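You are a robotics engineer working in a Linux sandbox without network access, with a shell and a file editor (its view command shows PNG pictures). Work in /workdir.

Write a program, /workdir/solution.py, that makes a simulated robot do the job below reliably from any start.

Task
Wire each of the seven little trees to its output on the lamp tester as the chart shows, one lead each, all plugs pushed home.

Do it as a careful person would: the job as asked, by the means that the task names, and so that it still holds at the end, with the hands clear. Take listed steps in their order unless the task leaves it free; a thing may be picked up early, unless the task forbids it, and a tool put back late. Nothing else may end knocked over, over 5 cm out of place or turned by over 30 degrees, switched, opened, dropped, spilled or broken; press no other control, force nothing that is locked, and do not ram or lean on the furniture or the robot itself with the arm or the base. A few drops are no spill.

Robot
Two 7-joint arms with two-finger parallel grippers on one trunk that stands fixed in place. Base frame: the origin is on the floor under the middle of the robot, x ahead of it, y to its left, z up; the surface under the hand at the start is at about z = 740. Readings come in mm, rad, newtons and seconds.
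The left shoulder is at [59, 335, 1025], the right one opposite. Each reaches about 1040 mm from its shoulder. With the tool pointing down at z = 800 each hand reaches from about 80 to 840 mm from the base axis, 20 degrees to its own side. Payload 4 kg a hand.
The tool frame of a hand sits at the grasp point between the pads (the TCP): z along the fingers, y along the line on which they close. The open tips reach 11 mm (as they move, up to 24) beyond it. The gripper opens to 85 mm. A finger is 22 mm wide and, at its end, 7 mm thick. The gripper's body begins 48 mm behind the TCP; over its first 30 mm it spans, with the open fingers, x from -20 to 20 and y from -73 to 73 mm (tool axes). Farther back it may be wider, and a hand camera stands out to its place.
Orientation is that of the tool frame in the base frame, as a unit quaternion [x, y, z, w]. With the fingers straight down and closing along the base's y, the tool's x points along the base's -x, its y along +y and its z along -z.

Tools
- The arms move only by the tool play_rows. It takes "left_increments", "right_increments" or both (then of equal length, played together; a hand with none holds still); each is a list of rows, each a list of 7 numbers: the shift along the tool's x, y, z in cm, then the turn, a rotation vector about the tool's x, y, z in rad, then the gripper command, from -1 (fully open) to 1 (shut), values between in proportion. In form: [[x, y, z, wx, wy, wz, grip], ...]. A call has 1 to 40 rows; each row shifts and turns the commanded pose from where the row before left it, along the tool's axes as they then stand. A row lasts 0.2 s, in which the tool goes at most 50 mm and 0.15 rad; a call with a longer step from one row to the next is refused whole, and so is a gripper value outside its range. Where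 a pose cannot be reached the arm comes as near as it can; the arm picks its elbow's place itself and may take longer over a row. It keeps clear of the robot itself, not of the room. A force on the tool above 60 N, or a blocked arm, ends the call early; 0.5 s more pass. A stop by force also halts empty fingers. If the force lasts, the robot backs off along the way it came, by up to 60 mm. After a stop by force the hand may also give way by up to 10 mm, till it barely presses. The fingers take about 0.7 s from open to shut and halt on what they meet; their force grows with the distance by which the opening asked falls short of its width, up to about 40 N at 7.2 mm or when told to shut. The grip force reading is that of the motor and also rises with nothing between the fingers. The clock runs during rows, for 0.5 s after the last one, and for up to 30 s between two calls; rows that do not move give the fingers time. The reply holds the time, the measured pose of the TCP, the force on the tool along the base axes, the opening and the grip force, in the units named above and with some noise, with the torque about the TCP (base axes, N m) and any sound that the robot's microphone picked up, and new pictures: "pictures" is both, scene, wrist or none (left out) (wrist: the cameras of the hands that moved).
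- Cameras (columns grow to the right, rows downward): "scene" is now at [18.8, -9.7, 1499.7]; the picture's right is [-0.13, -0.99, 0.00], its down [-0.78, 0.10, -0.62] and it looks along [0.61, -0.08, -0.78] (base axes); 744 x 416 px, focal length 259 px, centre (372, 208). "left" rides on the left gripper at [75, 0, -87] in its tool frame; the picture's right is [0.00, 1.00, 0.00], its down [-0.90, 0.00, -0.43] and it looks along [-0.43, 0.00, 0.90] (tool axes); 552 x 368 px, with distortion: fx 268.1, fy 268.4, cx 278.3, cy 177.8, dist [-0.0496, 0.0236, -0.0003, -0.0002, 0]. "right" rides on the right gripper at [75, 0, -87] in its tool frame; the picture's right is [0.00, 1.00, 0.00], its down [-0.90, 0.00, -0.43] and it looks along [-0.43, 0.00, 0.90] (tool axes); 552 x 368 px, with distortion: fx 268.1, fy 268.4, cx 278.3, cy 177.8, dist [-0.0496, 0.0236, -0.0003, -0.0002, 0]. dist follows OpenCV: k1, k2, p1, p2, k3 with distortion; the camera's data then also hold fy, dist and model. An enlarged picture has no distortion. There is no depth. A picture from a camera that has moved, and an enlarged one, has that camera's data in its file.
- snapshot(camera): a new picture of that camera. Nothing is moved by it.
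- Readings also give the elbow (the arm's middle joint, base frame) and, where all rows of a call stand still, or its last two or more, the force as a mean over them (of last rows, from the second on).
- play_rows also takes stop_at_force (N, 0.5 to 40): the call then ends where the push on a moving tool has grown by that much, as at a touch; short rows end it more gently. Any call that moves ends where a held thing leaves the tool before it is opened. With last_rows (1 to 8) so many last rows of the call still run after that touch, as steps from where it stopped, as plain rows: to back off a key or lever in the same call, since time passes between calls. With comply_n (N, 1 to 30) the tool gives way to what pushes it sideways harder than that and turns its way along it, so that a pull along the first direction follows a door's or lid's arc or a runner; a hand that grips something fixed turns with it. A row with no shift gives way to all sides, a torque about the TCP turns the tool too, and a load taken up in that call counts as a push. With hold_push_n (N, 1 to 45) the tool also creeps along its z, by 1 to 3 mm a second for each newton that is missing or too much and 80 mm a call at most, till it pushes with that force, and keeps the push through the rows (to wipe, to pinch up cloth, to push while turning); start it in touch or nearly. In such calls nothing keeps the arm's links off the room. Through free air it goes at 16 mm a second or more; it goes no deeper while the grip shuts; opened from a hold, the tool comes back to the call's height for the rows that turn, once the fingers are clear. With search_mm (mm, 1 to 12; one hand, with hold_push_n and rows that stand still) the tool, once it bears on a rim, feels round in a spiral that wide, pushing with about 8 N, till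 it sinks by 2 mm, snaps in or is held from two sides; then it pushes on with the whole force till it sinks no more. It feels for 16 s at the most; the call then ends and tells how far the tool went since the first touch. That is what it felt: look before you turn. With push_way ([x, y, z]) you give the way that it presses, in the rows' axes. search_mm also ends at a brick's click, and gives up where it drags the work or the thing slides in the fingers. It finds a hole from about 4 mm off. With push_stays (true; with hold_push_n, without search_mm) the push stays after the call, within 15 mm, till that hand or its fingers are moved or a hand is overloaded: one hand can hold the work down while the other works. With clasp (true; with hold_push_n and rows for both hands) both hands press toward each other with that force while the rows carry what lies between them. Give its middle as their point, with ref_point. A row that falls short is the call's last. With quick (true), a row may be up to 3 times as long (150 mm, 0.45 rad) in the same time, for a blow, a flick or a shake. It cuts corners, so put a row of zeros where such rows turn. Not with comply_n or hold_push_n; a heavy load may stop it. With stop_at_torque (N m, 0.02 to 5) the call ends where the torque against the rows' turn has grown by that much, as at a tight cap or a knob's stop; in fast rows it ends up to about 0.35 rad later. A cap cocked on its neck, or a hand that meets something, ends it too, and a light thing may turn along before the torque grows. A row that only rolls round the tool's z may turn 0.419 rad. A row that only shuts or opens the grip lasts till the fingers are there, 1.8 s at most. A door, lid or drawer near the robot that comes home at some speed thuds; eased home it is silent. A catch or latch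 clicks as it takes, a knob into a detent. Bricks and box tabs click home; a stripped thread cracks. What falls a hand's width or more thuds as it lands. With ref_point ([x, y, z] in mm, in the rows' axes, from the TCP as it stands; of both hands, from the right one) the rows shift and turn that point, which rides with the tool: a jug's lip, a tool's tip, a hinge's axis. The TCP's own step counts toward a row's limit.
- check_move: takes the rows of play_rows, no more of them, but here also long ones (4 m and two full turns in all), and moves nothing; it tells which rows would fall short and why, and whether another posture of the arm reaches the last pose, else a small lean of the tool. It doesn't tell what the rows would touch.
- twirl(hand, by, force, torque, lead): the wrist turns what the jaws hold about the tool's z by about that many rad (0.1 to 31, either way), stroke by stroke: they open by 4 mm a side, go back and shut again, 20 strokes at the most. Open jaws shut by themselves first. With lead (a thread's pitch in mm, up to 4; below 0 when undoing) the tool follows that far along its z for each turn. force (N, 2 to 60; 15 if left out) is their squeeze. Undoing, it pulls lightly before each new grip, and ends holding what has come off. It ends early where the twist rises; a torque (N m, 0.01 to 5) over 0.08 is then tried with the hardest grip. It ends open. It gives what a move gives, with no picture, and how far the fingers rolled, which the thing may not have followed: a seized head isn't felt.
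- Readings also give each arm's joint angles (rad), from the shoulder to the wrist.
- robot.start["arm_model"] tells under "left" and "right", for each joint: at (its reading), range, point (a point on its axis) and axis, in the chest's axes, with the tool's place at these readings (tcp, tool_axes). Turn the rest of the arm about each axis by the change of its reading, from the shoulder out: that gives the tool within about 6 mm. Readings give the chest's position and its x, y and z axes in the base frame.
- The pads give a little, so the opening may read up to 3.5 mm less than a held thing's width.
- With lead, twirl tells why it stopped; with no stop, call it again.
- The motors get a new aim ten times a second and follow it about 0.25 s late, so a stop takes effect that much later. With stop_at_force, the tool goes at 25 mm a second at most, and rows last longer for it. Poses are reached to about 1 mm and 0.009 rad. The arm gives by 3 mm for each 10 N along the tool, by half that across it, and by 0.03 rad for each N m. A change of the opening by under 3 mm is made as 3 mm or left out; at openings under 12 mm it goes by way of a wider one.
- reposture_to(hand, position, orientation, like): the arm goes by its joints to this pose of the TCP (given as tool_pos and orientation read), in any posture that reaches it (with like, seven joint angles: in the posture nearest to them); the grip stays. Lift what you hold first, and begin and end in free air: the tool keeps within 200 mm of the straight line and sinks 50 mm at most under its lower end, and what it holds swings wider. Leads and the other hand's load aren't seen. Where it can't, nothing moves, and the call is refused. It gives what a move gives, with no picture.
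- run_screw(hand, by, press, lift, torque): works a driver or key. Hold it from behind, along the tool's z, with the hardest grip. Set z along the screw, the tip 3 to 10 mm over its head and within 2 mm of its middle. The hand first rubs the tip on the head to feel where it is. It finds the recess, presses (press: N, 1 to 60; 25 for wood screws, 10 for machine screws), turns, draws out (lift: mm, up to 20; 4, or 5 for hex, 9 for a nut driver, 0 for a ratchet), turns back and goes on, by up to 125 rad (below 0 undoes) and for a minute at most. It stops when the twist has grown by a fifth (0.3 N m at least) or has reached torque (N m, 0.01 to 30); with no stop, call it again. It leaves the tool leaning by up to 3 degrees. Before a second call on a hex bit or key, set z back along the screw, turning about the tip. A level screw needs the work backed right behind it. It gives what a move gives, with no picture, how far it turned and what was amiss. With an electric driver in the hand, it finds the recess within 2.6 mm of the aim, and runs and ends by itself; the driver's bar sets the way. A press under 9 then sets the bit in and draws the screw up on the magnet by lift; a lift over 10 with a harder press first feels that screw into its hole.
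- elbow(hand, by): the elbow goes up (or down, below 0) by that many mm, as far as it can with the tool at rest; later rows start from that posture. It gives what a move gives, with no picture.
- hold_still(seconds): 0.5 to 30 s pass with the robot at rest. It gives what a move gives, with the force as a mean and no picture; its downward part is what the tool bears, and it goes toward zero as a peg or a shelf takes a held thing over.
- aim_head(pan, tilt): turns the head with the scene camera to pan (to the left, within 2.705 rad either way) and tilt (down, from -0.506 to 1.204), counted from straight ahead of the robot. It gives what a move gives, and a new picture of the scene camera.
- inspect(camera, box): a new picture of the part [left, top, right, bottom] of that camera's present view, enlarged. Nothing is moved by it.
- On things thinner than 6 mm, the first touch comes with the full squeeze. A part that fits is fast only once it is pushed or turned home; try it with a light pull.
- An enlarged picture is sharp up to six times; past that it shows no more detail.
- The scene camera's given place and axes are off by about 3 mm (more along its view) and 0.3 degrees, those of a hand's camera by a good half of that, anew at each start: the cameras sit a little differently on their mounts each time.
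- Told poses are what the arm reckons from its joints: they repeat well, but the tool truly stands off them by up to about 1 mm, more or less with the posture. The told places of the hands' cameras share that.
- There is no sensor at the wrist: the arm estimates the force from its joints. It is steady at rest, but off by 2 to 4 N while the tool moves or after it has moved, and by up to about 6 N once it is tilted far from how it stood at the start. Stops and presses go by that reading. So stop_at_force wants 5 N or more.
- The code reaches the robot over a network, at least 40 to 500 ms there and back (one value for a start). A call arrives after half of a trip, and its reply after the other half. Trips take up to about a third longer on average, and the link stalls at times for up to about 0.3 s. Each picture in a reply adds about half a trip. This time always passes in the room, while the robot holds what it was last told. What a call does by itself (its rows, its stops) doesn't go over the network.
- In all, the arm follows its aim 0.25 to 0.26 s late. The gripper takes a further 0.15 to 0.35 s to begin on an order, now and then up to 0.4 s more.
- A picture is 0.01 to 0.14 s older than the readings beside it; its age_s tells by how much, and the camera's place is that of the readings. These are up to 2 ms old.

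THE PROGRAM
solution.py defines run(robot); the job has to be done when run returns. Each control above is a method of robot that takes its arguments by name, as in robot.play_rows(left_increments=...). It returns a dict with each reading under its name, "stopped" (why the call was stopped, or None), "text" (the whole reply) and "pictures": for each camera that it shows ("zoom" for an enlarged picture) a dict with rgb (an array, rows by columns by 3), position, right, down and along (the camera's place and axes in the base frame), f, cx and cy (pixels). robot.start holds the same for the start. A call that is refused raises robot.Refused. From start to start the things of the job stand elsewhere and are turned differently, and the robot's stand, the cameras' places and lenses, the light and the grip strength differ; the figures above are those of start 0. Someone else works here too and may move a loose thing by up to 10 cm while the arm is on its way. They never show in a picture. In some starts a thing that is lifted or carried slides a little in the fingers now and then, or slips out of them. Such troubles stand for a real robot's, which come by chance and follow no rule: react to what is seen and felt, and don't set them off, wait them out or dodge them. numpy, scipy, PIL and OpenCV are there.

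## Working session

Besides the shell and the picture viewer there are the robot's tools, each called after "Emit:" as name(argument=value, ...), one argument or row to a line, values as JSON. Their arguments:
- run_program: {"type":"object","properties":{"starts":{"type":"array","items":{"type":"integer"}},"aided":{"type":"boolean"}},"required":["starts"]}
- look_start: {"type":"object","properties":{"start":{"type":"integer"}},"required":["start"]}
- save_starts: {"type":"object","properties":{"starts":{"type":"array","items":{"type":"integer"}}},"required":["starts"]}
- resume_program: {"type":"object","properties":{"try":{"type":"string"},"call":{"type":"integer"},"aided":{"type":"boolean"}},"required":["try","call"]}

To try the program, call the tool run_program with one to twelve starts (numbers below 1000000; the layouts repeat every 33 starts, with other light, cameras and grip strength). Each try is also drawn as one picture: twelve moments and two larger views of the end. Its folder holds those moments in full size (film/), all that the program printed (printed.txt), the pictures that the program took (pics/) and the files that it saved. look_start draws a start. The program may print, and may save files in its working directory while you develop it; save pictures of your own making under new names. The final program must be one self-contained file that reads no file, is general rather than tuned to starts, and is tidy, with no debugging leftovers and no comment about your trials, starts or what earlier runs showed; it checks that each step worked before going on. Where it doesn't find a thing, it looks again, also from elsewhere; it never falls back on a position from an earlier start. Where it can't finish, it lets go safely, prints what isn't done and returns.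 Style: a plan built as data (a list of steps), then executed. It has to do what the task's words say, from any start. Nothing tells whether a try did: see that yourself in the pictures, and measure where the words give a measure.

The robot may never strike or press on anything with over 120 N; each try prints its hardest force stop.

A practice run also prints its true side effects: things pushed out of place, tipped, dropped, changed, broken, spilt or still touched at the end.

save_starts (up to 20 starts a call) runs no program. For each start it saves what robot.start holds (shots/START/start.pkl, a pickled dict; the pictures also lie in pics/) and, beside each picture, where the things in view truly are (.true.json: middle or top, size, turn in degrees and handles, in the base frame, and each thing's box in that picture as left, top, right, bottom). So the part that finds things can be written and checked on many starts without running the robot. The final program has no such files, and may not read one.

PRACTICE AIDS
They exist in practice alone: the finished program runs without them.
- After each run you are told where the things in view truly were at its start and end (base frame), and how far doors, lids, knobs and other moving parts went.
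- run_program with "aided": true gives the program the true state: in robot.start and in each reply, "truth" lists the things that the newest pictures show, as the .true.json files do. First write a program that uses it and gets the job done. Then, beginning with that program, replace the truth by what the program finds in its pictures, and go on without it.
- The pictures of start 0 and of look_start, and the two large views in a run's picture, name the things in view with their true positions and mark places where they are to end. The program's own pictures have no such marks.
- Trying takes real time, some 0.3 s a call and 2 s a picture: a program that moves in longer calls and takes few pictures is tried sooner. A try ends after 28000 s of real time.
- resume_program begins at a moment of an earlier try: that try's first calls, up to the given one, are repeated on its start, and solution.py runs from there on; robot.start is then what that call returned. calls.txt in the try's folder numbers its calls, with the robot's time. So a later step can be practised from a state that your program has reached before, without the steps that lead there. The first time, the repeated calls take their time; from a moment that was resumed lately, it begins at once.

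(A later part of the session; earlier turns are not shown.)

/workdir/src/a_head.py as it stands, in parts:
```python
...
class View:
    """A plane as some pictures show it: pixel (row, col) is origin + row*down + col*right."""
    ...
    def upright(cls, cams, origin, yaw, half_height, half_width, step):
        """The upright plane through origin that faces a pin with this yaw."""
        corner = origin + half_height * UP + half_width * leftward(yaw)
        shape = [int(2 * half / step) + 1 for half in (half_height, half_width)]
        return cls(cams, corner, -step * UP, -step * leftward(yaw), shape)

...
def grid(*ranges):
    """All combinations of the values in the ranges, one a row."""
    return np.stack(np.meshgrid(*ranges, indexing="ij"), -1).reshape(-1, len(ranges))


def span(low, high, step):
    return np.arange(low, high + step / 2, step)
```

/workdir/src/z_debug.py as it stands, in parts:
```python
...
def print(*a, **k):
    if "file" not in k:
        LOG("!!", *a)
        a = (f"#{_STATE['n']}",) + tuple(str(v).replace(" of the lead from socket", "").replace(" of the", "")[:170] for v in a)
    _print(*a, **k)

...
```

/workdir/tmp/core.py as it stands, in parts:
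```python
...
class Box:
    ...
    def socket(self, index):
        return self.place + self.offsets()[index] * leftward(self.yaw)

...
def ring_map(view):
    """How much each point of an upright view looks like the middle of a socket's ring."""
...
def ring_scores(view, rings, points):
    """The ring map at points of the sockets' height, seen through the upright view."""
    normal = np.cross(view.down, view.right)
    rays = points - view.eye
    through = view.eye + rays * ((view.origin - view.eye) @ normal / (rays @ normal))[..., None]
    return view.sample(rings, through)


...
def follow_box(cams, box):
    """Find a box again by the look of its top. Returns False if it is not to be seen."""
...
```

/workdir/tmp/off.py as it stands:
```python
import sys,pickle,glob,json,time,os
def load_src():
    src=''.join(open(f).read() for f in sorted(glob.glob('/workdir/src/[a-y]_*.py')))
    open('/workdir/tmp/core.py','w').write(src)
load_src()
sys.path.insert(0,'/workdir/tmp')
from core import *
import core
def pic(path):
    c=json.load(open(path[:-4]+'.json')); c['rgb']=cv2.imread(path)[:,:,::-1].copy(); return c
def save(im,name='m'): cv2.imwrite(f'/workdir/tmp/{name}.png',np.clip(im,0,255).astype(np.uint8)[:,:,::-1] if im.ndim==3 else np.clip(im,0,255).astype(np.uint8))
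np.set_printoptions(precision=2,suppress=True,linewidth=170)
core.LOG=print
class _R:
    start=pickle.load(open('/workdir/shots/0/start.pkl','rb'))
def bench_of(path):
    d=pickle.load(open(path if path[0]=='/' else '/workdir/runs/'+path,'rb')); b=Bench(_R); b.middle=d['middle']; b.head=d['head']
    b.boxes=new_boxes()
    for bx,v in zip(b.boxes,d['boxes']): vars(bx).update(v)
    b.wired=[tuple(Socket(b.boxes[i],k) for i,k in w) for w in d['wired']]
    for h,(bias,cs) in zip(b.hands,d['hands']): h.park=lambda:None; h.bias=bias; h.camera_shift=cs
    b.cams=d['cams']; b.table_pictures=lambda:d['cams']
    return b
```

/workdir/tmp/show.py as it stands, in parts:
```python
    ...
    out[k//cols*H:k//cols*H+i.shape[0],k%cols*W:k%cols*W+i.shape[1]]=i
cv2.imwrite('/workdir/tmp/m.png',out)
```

Emit:
run_program(
  starts=[0,13,2,1],
)

```text
start 0: the program ran to its end; ended at 310 s after 124 calls; force stops 0; side effects: none; picture: runs/011_start0/film.png
truly, at the start (base frame, mm): test lead middle [465.0, 16.0, 743.0]; lead plug middle [457.0, 260.0, 747.0], turned -179.0 degrees; lead plug middle [475.0, -227.0, 747.0], turned 3.0 degrees; test lead middle [510.0, -167.0, 742.0]; lead plug middle [493.0, 77.0, 747.0], turned -176.0 degrees; lead plug middle [528.0, -410.0, 747.0], turned 5.0 degrees; test lead middle [525.0, -11.0, 743.0]; lead plug middle [512.0, 233.0, 747.0], turned 3.0 degrees; lead plug middle [535.0, -254.0, 747.0], turned -177.0 degrees; test lead middle [584.0, -106.0, 743.0]; lead plug middle [574.0, 138.0, 747.0], turned 2.0 degrees; lead plug middle [588.0, -350.0, 747.0], turned -179.0 degrees; test lead middle [566.0, 5.0, 742.0]; lead plug middle [561.0, 249.0, 747.0], turned -178.0 degrees; lead plug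 middle [552.0, -238.0, 747.0], turned -9.0 degrees; test lead middle [625.0, -162.0, 743.0]
truly, at the end (base frame, mm): test lead middle [465.0, 16.0, 743.0]; lead plug middle [457.0, 260.0, 747.0], turned -179.0 degrees; lead plug middle [475.0, -227.0, 747.0], turned 3.0 degrees; test lead middle [507.0, -167.0, 743.0]; lead plug middle [474.0, 75.0, 747.0], turned 12.0 degrees; lead plug middle [522.0, -410.0, 747.0], turned -176.0 degrees; test lead middle [515.0, -12.0, 743.0]; lead plug middle [499.0, 232.0, 747.0], turned -2.0 degrees; lead plug middle [534.0, -255.0, 747.0], turned -177.0 degrees; test lead middle [558.0, -106.0, 743.0]; lead plug middle [561.0, 134.0, 747.0], turned -15.0 degrees; lead plug middle [588.0, -347.0, 747.0], turned -180.0 degrees; test lead middle [546.0, 210.0, 750.0]; lead plug middle [587.0, 27.0, 769.0], turned -93.0 degrees; test lead middle [579.0, -135.0, 743.0]; lead plug middle [562.0, 101.0, 747.0], turned -17.0 degrees
#58 second plug 1 long trough to output 2: the right hand fell short of its aim
#87 second plug 1 long trough to output 2: the left hand fell short of its aim
#105 second plug 1 long trough to output 2: the cord is not where it was
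#109 second plug 1 long trough to output 2: the cord is not where it was
#123 second plug 1 long trough to output 2: the cord is not where it was
#124 Not done: second plug 1 long trough to output 2
#124 Not done: first plug 3 short trough to output 5
#124 Not done: second plug 3 short trough to output 5
#124 Not done: first plug 1 short trough to output 3
#124 Not done: second plug 1 short trough to output 3
#124 Not done: first plug 3 long trough to output 1
#124 Not done: second plug 3 long trough to output 1
#124 Not done: first plug 2 short trough to output 7
#124 Not done: second plug 2 short trough to output 7
#124 Not done: first plug 4 long trough to output 6
#124 Not done: second plug 4 long trough to output 6

start 13: the program ran to its end; ended at 342 s after 126 calls; force stops 0; side effects: none; picture: runs/011_start13/film.png
truly, at the start (base frame, mm): test lead middle [444.0, 17.0, 743.0]; lead plug middle [468.0, 260.0, 747.0], turned 175.0 degrees; lead plug middle [422.0, -226.0, 747.0], turned -5.0 degrees; test lead middle [410.0, -158.0, 742.0]; lead plug middle [407.0, 86.0, 747.0], turned -180.0 degrees; lead plug middle [414.0, -402.0, 747.0], turned 1.0 degrees; test lead middle [386.0, 54.0, 743.0]; lead plug middle [409.0, 297.0, 747.0], turned -5.0 degrees; lead plug middle [362.0, -189.0, 747.0], turned 174.0 degrees; test lead middle [452.0, -96.0, 743.0]; lead plug middle [416.0, 143.0, 747.0], turned -156.0 degrees; lead plug middle [457.0, -340.0, 747.0], turned 0.0 degrees; test lead middle [480.0, 152.0, 743.0]; lead plug middle [478.0, 394.0, 747.0], turned 3.0 degrees; lead plug middle [413.0, -73.0, 750.0], turned 142.0 degrees; test lead middle [508.0, -53.0, 743.0]
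truly, at the end (base frame, mm): test lead middle [414.0, 12.0, 743.0]; lead plug middle [456.0, 251.0, 747.0], turned -19.0 degrees; lead plug middle [414.0, -231.0, 747.0], turned -173.0 degrees; test lead middle [404.0, -167.0, 742.0]; lead plug middle [402.0, 77.0, 747.0], turned 174.0 degrees; lead plug middle [413.0, -411.0, 747.0], turned 6.0 degrees; test lead middle [386.0, 54.0, 743.0]; lead plug middle [409.0, 297.0, 747.0], turned -5.0 degrees; lead plug middle [362.0, -189.0, 747.0], turned 174.0 degrees; test lead middle [458.0, -246.0, 750.0]; lead plug middle [518.0, -69.0, 770.0], turned 86.0 degrees; lead plug middle [586.0, -353.0, 770.0], turned 91.0 degrees; test lead middle [472.0, 152.0, 743.0]; lead plug middle [481.0, 394.0, 747.0], turned 4.0 degrees; lead plug middle [413.0, -83.0, 747.0], turned 161.0 degrees; test lead middle [467.0, 199.0, 753.0]
#86 second plug 3 short trough to output 5: the left hand fell short of its aim
#95 second plug 3 short trough to output 5: the fingers came down on something
#109 second plug 3 short trough to output 5: the cord is not where it was
#113 second plug 3 short trough to output 5: the cord is not where it was
#117 second plug 3 short trough to output 5: the cord is not where it was
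#121 second plug 3 short trough to output 5: the cord is not where it was
#125 second plug 3 short trough to output 5: the cord is not where it was
#126 Not done: second plug 3 short trough to output 5
#126 Not done: first plug 4 long trough to output 6
#126 Not done: second plug 4 long trough to output 6
#126 Not done: first plug 1 short trough to output 3
#126 Not done: second plug 1 short trough to output 3
#126 Not done: first plug 3 long trough to output 1
#126 Not done: second plug 3 long trough to output 1
#126 Not done: first plug 2 short trough to output 7
#126 Not done: second plug 2 short trough to output 7

start 2: the program ran to its end; ended at 245 s after 116 calls; force stops 0; side effects: none; picture: runs/011_start2/film.png
truly, at the start (base frame, mm): test lead middle [434.0, 160.0, 743.0]; lead plug middle [472.0, 400.0, 747.0], turned 168.0 degrees; lead plug middle [381.0, -77.0, 747.0], turned -10.0 degrees; test lead middle [406.0, -155.0, 743.0]; lead plug middle [402.0, 89.0, 747.0], turned -171.0 degrees; lead plug middle [410.0, -399.0, 747.0], turned 1.0 degrees; test lead middle [471.0, -66.0, 744.0]; lead plug middle [538.0, 166.0, 747.0], turned -9.0 degrees; lead plug middle [429.0, -302.0, 747.0], turned -178.0 degrees; test lead middle [467.0, -149.0, 744.0]; lead plug middle [461.0, 94.0, 747.0], turned -1.0 degrees; lead plug middle [487.0, -392.0, 747.0], turned -175.0 degrees; test lead middle [516.0, 93.0, 744.0]; lead plug middle [515.0, 337.0, 747.0], turned 178.0 degrees; lead plug middle [509.0, -151.0, 747.0], turned -4.0 degrees; test lead middle [463.0, -41.0, 743.0]
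truly, at the end (base frame, mm): test lead middle [433.0, 160.0, 742.0]; lead plug middle [472.0, 400.0, 747.0], turned 168.0 degrees; lead plug middle [381.0, -77.0, 747.0], turned -10.0 degrees; test lead middle [405.0, -155.0, 743.0]; lead plug middle [401.0, 89.0, 747.0], turned -158.0 degrees; lead plug middle [409.0, -399.0, 747.0], turned 4.0 degrees; test lead middle [463.0, 38.0, 772.0]; lead plug middle [532.0, 247.0, 770.0], turned -73.0 degrees; lead plug middle [496.0, -80.0, 774.0], turned -59.0 degrees; test lead middle [450.0, -319.0, 749.0]; lead plug middle [477.0, -107.0, 748.0], turned -40.0 degrees; lead plug middle [585.0, -427.0, 770.0], turned -86.0 degrees; test lead middle [463.0, -6.0, 754.0]; lead plug middle [548.0, 187.0, 770.0], turned -73.0 degrees; lead plug middle [533.0, -146.0, 773.0], turned 109.0 degrees; test lead middle [458.0, -48.0, 743.0]
#83 second plug 3 short trough to output 5: the left hand fell short of its aim
#90 second plug 3 short trough to output 5: the cord cannot be pinched anywhere
#102 second plug 3 short trough to output 5: the cord cannot be pinched anywhere
#104 second plug 3 short trough to output 5: the cord cannot be pinched anywhere
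#106 second plug 3 short trough to output 5: the cord cannot be pinched anywhere
#113 second plug 3 short trough to output 5: the fingers could not slide to the plug
#116 second plug 3 short trough to output 5: the cord cannot be pinched anywhere
#116 Not done: second plug 3 short trough to output 5
#116 Not done: first plug 4 long trough to output 6
#116 Not done: second plug 4 long trough to output 6
#116 Not done: first plug 1 short trough to output 3
#116 Not done: second plug 1 short trough to output 3
#116 Not done: first plug 2 short trough to output 7
#116 Not done: second plug 2 short trough to output 7
#116 Not done: first plug 3 long trough to output 1
#116 Not done: second plug 3 long trough to output 1

start 1: the program ran to its end; ended at 627 s after 274 calls; force stops 0; side effects: none; picture: runs/011_start1/film.png
truly, at the start (base frame, mm): test lead middle [414.0, 51.0, 743.0]; lead plug middle [414.0, 295.0, 747.0], turned 180.0 degrees; lead plug middle [415.0, -193.0, 747.0], turned 1.0 degrees; test lead middle [470.0, -10.0, 742.0]; lead plug middle [450.0, 233.0, 747.0], turned -176.0 degrees; lead plug middle [492.0, -253.0, 747.0], turned 5.0 degrees; test lead middle [469.0, 124.0, 743.0]; lead plug middle [446.0, 367.0, 747.0], turned 6.0 degrees; lead plug middle [491.0, -119.0, 747.0], turned -175.0 degrees; test lead middle [514.0, -75.0, 743.0]; lead plug middle [523.0, 169.0, 747.0], turned -2.0 degrees; lead plug middle [504.0, -319.0, 747.0], turned 177.0 degrees; test lead middle [542.0, 108.0, 742.0]; lead plug middle [544.0, 352.0, 747.0], turned 179.0 degrees; lead plug middle [542.0, -136.0, 747.0], turned 0.0 degrees; test lead middle [568.0, -91.0, 743.0]
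truly, at the end (base frame, mm): test lead middle [527.0, 34.0, 752.0]; lead plug middle [637.0, 174.0, 770.0], turned 80.0 degrees; lead plug middle [637.0, -104.0, 770.0], turned 92.0 degrees; test lead middle [529.0, -255.0, 754.0]; lead plug middle [637.0, -142.0, 770.0], turned -90.0 degrees; lead plug middle [624.0, -310.0, 770.0], turned 101.0 degrees; test lead middle [510.0, 166.0, 753.0]; lead plug middle [637.0, 236.0, 770.0], turned -90.0 degrees; lead plug middle [637.0, 86.0, 770.0], turned -88.0 degrees; test lead middle [520.0, -103.0, 751.0]; lead plug middle [637.0, 10.0, 770.0], turned 87.0 degrees; lead plug middle [616.0, -248.0, 770.0], turned 99.0 degrees; test lead middle [536.0, 202.0, 751.0]; lead plug middle [637.0, 360.0, 770.0], turned 89.0 degrees; lead plug middle [637.0, 48.0, 770.0], turned -98.0 degrees; test lead middle [536.0, -231.0, 753.0]
#88 second plug 3 short trough to output 5: the fingers could not slide to the plug
#104 second plug 3 short trough to output 5: the fingers came down on something
#110 second plug 3 short trough to output 5: the plug is not where it was
#230 second plug 2 short trough to output 7: the fingers came down on something
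#274 All seven trees are wired.
```

```bash
cd /workdir/runs; for s in 0 13 2; do echo "== $s"; grep -v "hover\|rings" 011_start$s/log.txt | cut -c1-150 | sed 's/ of the lead from.*: /: /' | awk '/short of/{c++} c<1||n++<3' | tail -9; done; grep -B1 -A3 "^5[5-6] " 011_start0/moves.txt | cut -c1-200; grep "^8[0-4] " 011_start13/moves.txt | cut -c1-200;  ls 011_start{0,13,2}/*.jpg | sed 's/011_start//' | tr '\n' ' '
```

```text
== 0
#43 101s push True [ 2.3  -0.25] -0.2
#47 107s survey 14 ([700.7, -80.3], 0.4) ([698.6, 216.8], 0.6) ([670.2, -340.1], -7.6) cpu 0.95
#47 107s second socket 2 of the tester [ 555.   -105.75  747.  ] -1.52 43.66 ('right', -3.5, 0, np.float64(0.0))
#54 125s held 1.25 -0.25 lean 0.0
#56 134s push False [-0.06  0.46] 1.1
#57 134s push False [-0.06  0.46] 1.1
#58 136s !! second plug: the right hand fell short of its aim
#64 146s survey 14 ([672.1, -85.1], 10.7) ([698.6, 216.8], 0.6) ([670.2, -340.1], -7.6) cpu 3.21
#64 146s second socket 2 of the tester [632.5 -20.7 747. ] -0.31 43.53 None
== 13
#69 178s push True [21.71  1.17] -1.4
#73 184s survey 14 ([598.1, -29.2], 0.2) ([598.0, 265.4], 0.0) ([598.2, -290.3], -0.1) cpu 3.19
#73 184s second socket 5 of the tester [436.3   73.45 747.  ] 1.79 43.46 ('left', 41, 0, np.float64(30.0))
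#82 211s held -2.0 -0.62 lean -0.0
#84 218s push False [-0.76 -0.68] 1.3
#85 221s push False [-0.97 -1.68] 1.4
#86 224s !! second plug: the left hand fell short of its aim
#92 234s survey 14 ([537.9, -29.7], -3.5) ([598.0, 265.4], 0.0) ([598.2, -290.3], -0.1) cpu 4.52
#92 234s second socket 5 of the tester [405.   64.1 747. ] 1.59 6.19 ('left', 41, 0, np.float64(97.64349638068256))
== 2
#62 134s survey 14 ([603.6, -81.0], -0.4) ([605.6, 210.2], -0.3) ([592.0, -355.6], 3.9) cpu 1.33
#62 134s first socket 3 of the short trough right [ 486.7  -395.95  747.  ] -1.48 -3.5 0 0.0
#69 150s held 3.0 1.75 lean 0.0
#71 156s push True [9.05 2.57] -0.6
#75 162s survey 14 ([603.6, -81.0], -0.4) ([605.6, 210.2], -0.3) ([597.9, -352.5], 2.5) cpu 3.13
#75 162s second socket 5 of the tester [488.05   6.05 747.  ] 1.42 45.89 ('left', 41, 0, np.float64(30.0))
#83 184s !! second plug: the left hand fell short of its aim
#90 194s survey 15 ([570.3, -131.1], 14.3) ([575.1, 160.1], 14.9) ([596.5, -367.5], 3.3) cpu 6.49
#90 194s second socket 5 of the tester [ 539.1 -104.   747. ] 0.33 41.65 None
54 125.1 r 5 [639.3, -2.3, 788.0] [-1.2, 0.5, -1.7] 13.6 
55 127.3 r 6 [663.6, -2.7, 787.5] [-0.5, -0.3, -1.4] 13.6 
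56 133.5 r 10 [682.0, -1.7, 789.1] [-1.0, -2.9, 0.7] 13.6 stopped in row 10 (right hand): it sank and bears again, or is held from two sides; the commanded pose is now the measured one right hand out 
57 134.5 r 10 [682.0, -1.7, 789.1] [-12.0, -6.4, 5.4] 13.6  right hand out of reach, approached as far as the arm can: row 1 (row 1: joint 4 at its end (1 is at the shoulder); short by 0.0 mm and 0.0 
58 136.4 r 6 [659.7, -4.9, 788.7] [6.1, -2.9, -1.8] 13.6 
59 138.4 r 5 [626.1, -1.6, 789.6] [0.6, -2.2, 0.0] 13.9 
80 204.9 l 7 [437.8, 69.4, 817.5] [0.9, -0.1, 0.7] 13.7 
81 209.4 l 18 [540.2, -66.7, 818.6] [0.3, 1.6, 0.1] 13.7 
82 211.3 l 5 [540.3, -66.3, 787.5] [0.8, 1.1, 0.2] 13.7 
83 213.7 l 6 [566.1, -65.4, 788.2] [0.8, 0.5, 0.6] 13.7 
84 218.5 l 10 [583.3, -65.8, 789.3] [-2.6, 1.1, 1.0] 13.7 stopped in row 10 (left hand): it sank and bears again, or is held from two sides; the commanded pose is now the measured one the left tool we
0/sv008.jpg 0/sv021.jpg 0/sv034.jpg 0/sv047.jpg 0/sv064.jpg 0/sv076.jpg 0/sv094.jpg 0/sv104.jpg 0/sv108.jpg 0/sv112.jpg 0/sv122.jpg 13/sv008.jpg 13/sv021.jpg 13/sv034.jpg 13/sv047.jpg 13/sv060.jpg 13/sv073.jpg 13/sv092.jpg 13/sv098.jpg 13/sv108.jpg 13/sv112.jpg 13/sv116.jpg 13/sv120.jpg 13/sv124.jpg 2/sv008.jpg 2/sv021.jpg 2/sv034.jpg 2/sv047.jpg 2/sv062.jpg 2/sv075.jpg 2/sv090.jpg 2/sv092.jpg 2/sv102.jpg 2/sv104.jpg 2/sv106.jpg 2/sv108.jpg 2/sv116.jpg 
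```

```bash
cd /workdir/runs && grep "^5[67] " 011_start0/moves.txt | cut -c150-900; grep "^8[456] " 011_start13/moves.txt | cut -c1-500;  grep "^\(79\|8[0-6]\) " 011_start2/moves.txt | cut -c1-300; grep -h "push\|held" 011_start*/log.txt | awk '{$2="";printf "%s |",$0} NR%6==0{print ""}'; cat > ../tmp/sv.py <<'E'
import sys,cv2,numpy as np
# sv.py cols scale files : survey overlays, cropped
cols=int(sys.argv[1]); k=float(sys.argv[2]); ims=[]
for f in sys.argv[3:]:
    i=cv2.imread('/workdir/runs/'+f+('' if '.' in f else '.jpg'))[20:,70:-70].copy(); cv2.putText(i,f,(3,i.shape[0]-6),0,.55,(0,255,255),1); ims.append(cv2.resize(i,None,fx=k,fy=k,interpolation=cv2.INTER_AREA))
while len(ims)%cols: ims.append(ims[0]*0)
cv2.imwrite('/workdir/tmp/m.png',np.vstack([np.hstack(ims[r:r+cols]) for r in range(0,len(ims),cols)]))
E
python ../tmp/sv.py 2 0.85 011_start0/sv064 011_start13/sv092 011_start2/sv075 011_start2/sv090
```

```text
manded pose is now the measured one right hand out of reach, approached as far as the arm can: row 10 (row 10: joint 4 at its end (1 is at the shoulder); short by 0.0 mm and 0.0 rad) the right tool went since the first touch: [6.9, 0.1, 1.1]
nd (1 is at the shoulder); short by 0.0 mm and 0.0 rad)
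84 218.5 l 10 [583.3, -65.8, 789.3] [-2.6, 1.1, 1.0] 13.7 stopped in row 10 (left hand): it sank and bears again, or is held from two sides; the commanded pose is now the measured one the left tool went since the first touch: [6.9, -0.4, 0.9]
85 221.4 l 10 [583.1, -66.8, 789.4] [-38.5, 10.9, 12.7] 13.7 
86 223.5 l 6 [580.9, -66.0, 788.8] [6.7, -2.0, 2.5] 13.7 
79 174.3 l 2 [485.0, 48.4, 765.1] [-1.8, -1.3, 2.4] 20.9 
80 176.6 l 9 [482.0, 4.7, 765.4] [0.0, 1.6, 0.7] 20.9 
81 178.0 l 2 [481.8, 4.6, 765.6] [-1.8, 0.3, 1.4] 13.9 
82 180.0 l 7 [482.4, 4.7, 817.5] [0.8, 0.8, -2.8] 13.9 
83 183.6 l 15 [533.8, -108.4, 811.4] [-5.5, 15.4, -4.0] 13.9 
84 184.8 l 3 [535.4, -109.7, 793.3] [-6.1, 15.2, 1.9] 13.9 
85 186.0 l 6 [533.9, -107.1, 790.8] [-2.1, 5.0, 0.8] 13.9 stopped in row 3 (left hand): the force on the tool changed by as much as was asked; the commanded pose now lies on the row's line, as far along as the tool got
86 188.2 l 2 [532.1, -105.7, 790.1] [-0.9, 1.5, 0.4] 21.2 
#15  held 1.0 0.88 lean -0.0 |#17  push True [ 2. -0.6] 0.1 |#28  held 4.0 -0.5 lean 0.0 |#30  push True [5.36 1.22] -0.07 |#41  held 4.0 1.0 lean -0.0 |#43  push True [ 2.3 -0.25] -0.2 |
#54  held 1.25 -0.25 lean 0.0 |#56  push False [-0.06 0.46] 1.1 |#57  push False [-0.06 0.46] 1.1 |#83  held 3.5 0.75 lean -0.0 |#85  push False [42.71 6. ] -3.5 |#86  push False [42.78 5.28] -3.2 |
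#15  held 5.0 2.0 lean 0.0 |#17  push True [ 1.46 -0.05] 0.48 |#28  held 3.25 0.62 lean -0.0 |#30  push True [ 4.64 -0.24] -0.3 |#41  held 3.0 0.5 lean -0.0 |#43  push True [ 3.42 -0.54] -0.1 |
#54  held 5.5 1.75 lean 0.0 |#56  push True [0.44 0.61] 0.1 |#67  held 3.5 2.25 lean 0.0 |#69  push True [0.66 0.13] 0.0 |#140  held 3.0 0.5 lean -0.0 |#142  push True [ 3.07 -0.91] 1.3 |
#153  held 5.75 2.0 lean 0.0 |#155  push True [0.62 0.17] 0.9 |#166  held 3.75 0.38 lean -0.0 |#168  push True [ 3.7 -0.3] -0.6 |#181  held 3.25 2.0 lean 0.0 |#183  push True [-0.49 0.1 ] -0.1 |
#196  held 3.0 0.38 lean -0.0 |#198  push True [ 3.59 -0.39] 0.7 |#211  held 6.5 2.12 lean 0.0 |#213  push True [ 1.2 -0.09] 0.0 |#242  held 3.5 0.38 lean -0.2 |#244  push True [ 3.91 -1.34] -0.04 |
#255  held 3.5 0.5 lean -0.0 |#257  push True [ 3.37 -0.26] -0.3 |#270  held 7.25 2.12 lean 0.0 |#272  push True [1.92 0.37] 0.1 |#15  held 2.25 -0.88 lean -0.0 |#17  push True [ 3.7 -0.06] -0.4 |
#28  held 3.5 -0.88 lean 0.0 |#30  push True [11.93 3.81] 0.28 |#41  held 1.75 -0.62 lean -0.0 |#43  push True [2.48 0.01] 0.3 |#54  held 2.75 -1.0 lean 0.0 |#56  push True [3.59 0.35] 0.5 |
#67  held 2.25 -1.12 lean 0.0 |#69  push True [21.71 1.17] -1.4 |#82  held -2.0 -0.62 lean -0.0 |#84  push False [-0.76 -0.68] 1.3 |#85  push False [-0.97 -1.68] 1.4 |#15  held 1.5 1.5 lean 0.0 |
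#17  push True [5.54 0.41] 0.3 |#28  held 2.75 -0.62 lean -0.0 |#30  push True [ 9.88 -1.77] -0.4 |#41  held 3.25 -0.75 lean -0.0 |#43  push True [ 1.91 -0.05] 0.4 |#56  held 2.5 1.62 lean 0.0 |
#58  push True [5.22 0.58] -0.3 |#69  held 3.0 1.75 lean 0.0 |#71  push True [9.05 2.57] -0.6 |
```

View /workdir/tmp/m.png

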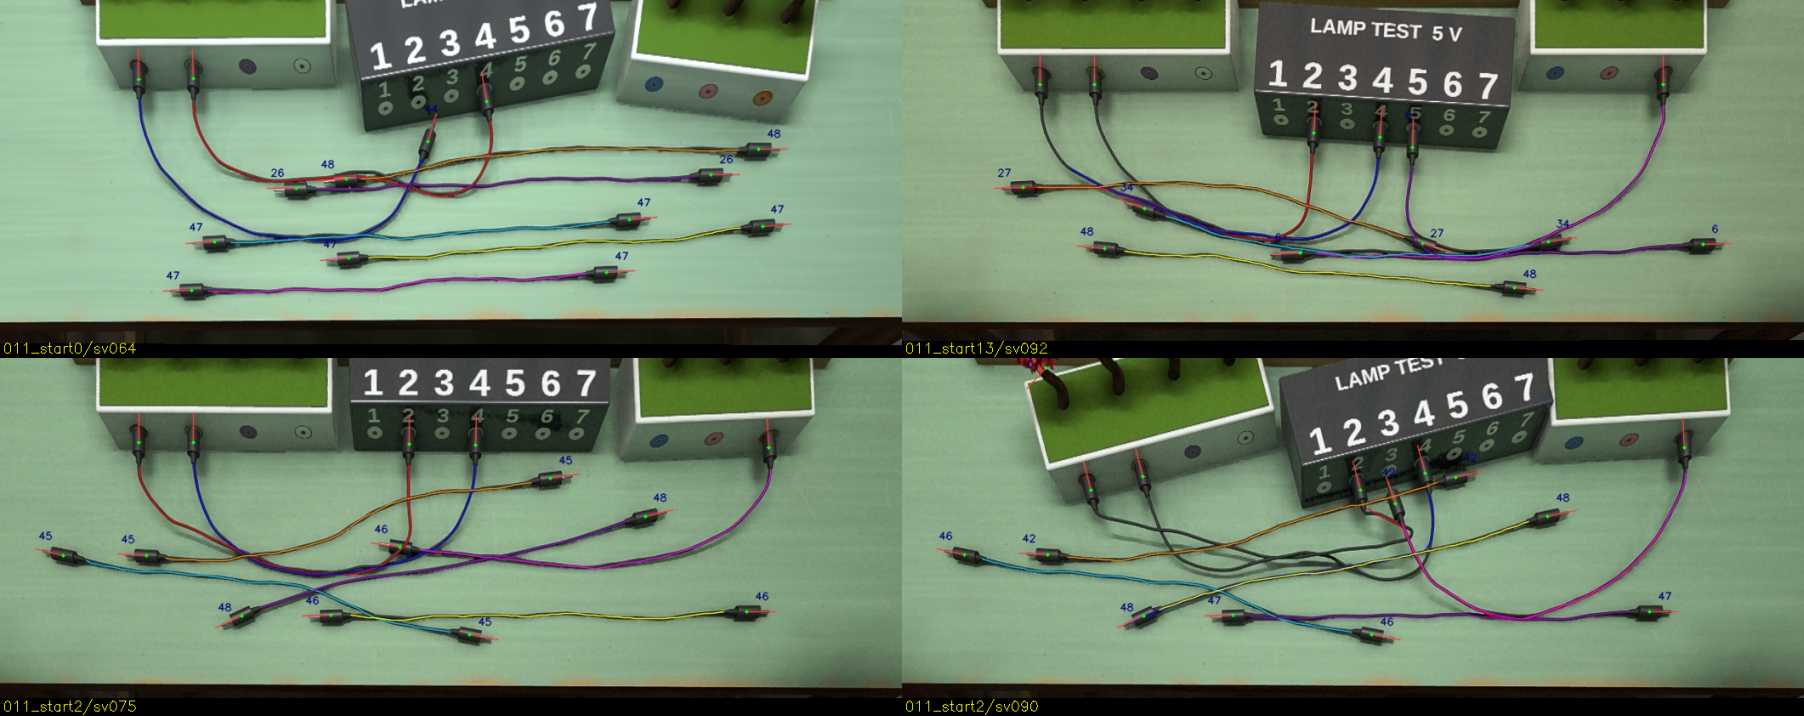

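```bash
cd /workdir/tmp && cat > t8.py <<'E'
from off import *
F,E=[],[]
for f in sorted(glob.glob('/workdir/runs/011_start[12]/sv*.pkl'))[::2]:
    b=bench_of(f); row=[]
    for box in b.boxes:
        follow_box(b.cams,box)
        view=View.upright(b.cams,box.place,box.yaw,20,box.width/2,0.7); r=ring_map(view)
        for k in range(box.count):
            near=box.socket(k)+grid(span(-2,2,.5),span(-2,2,.5),[0]); s=ring_scores(view,r,near).max()
            (F if k in box.filled else E).append(s)
print(np.percentile(F,[0,5,50,95,100]),np.percentile(E,[0,1,5,50,95,100]))
E
python t8.py; python sv.py 2 0.85 011_start1/sv$(ls ../runs/011_start1/*.jpg | tail -1 | grep -o '[0-9]*\.jpg') 011_start1/sv$(ls ../runs/011_start1/*.jpg | tail -6 | head -1| grep -o '[0-9]*\.jpg')
```

```text
[0.14 0.16 0.2  0.23 0.24] [0.41 0.42 0.44 0.58 0.61 0.62]
```

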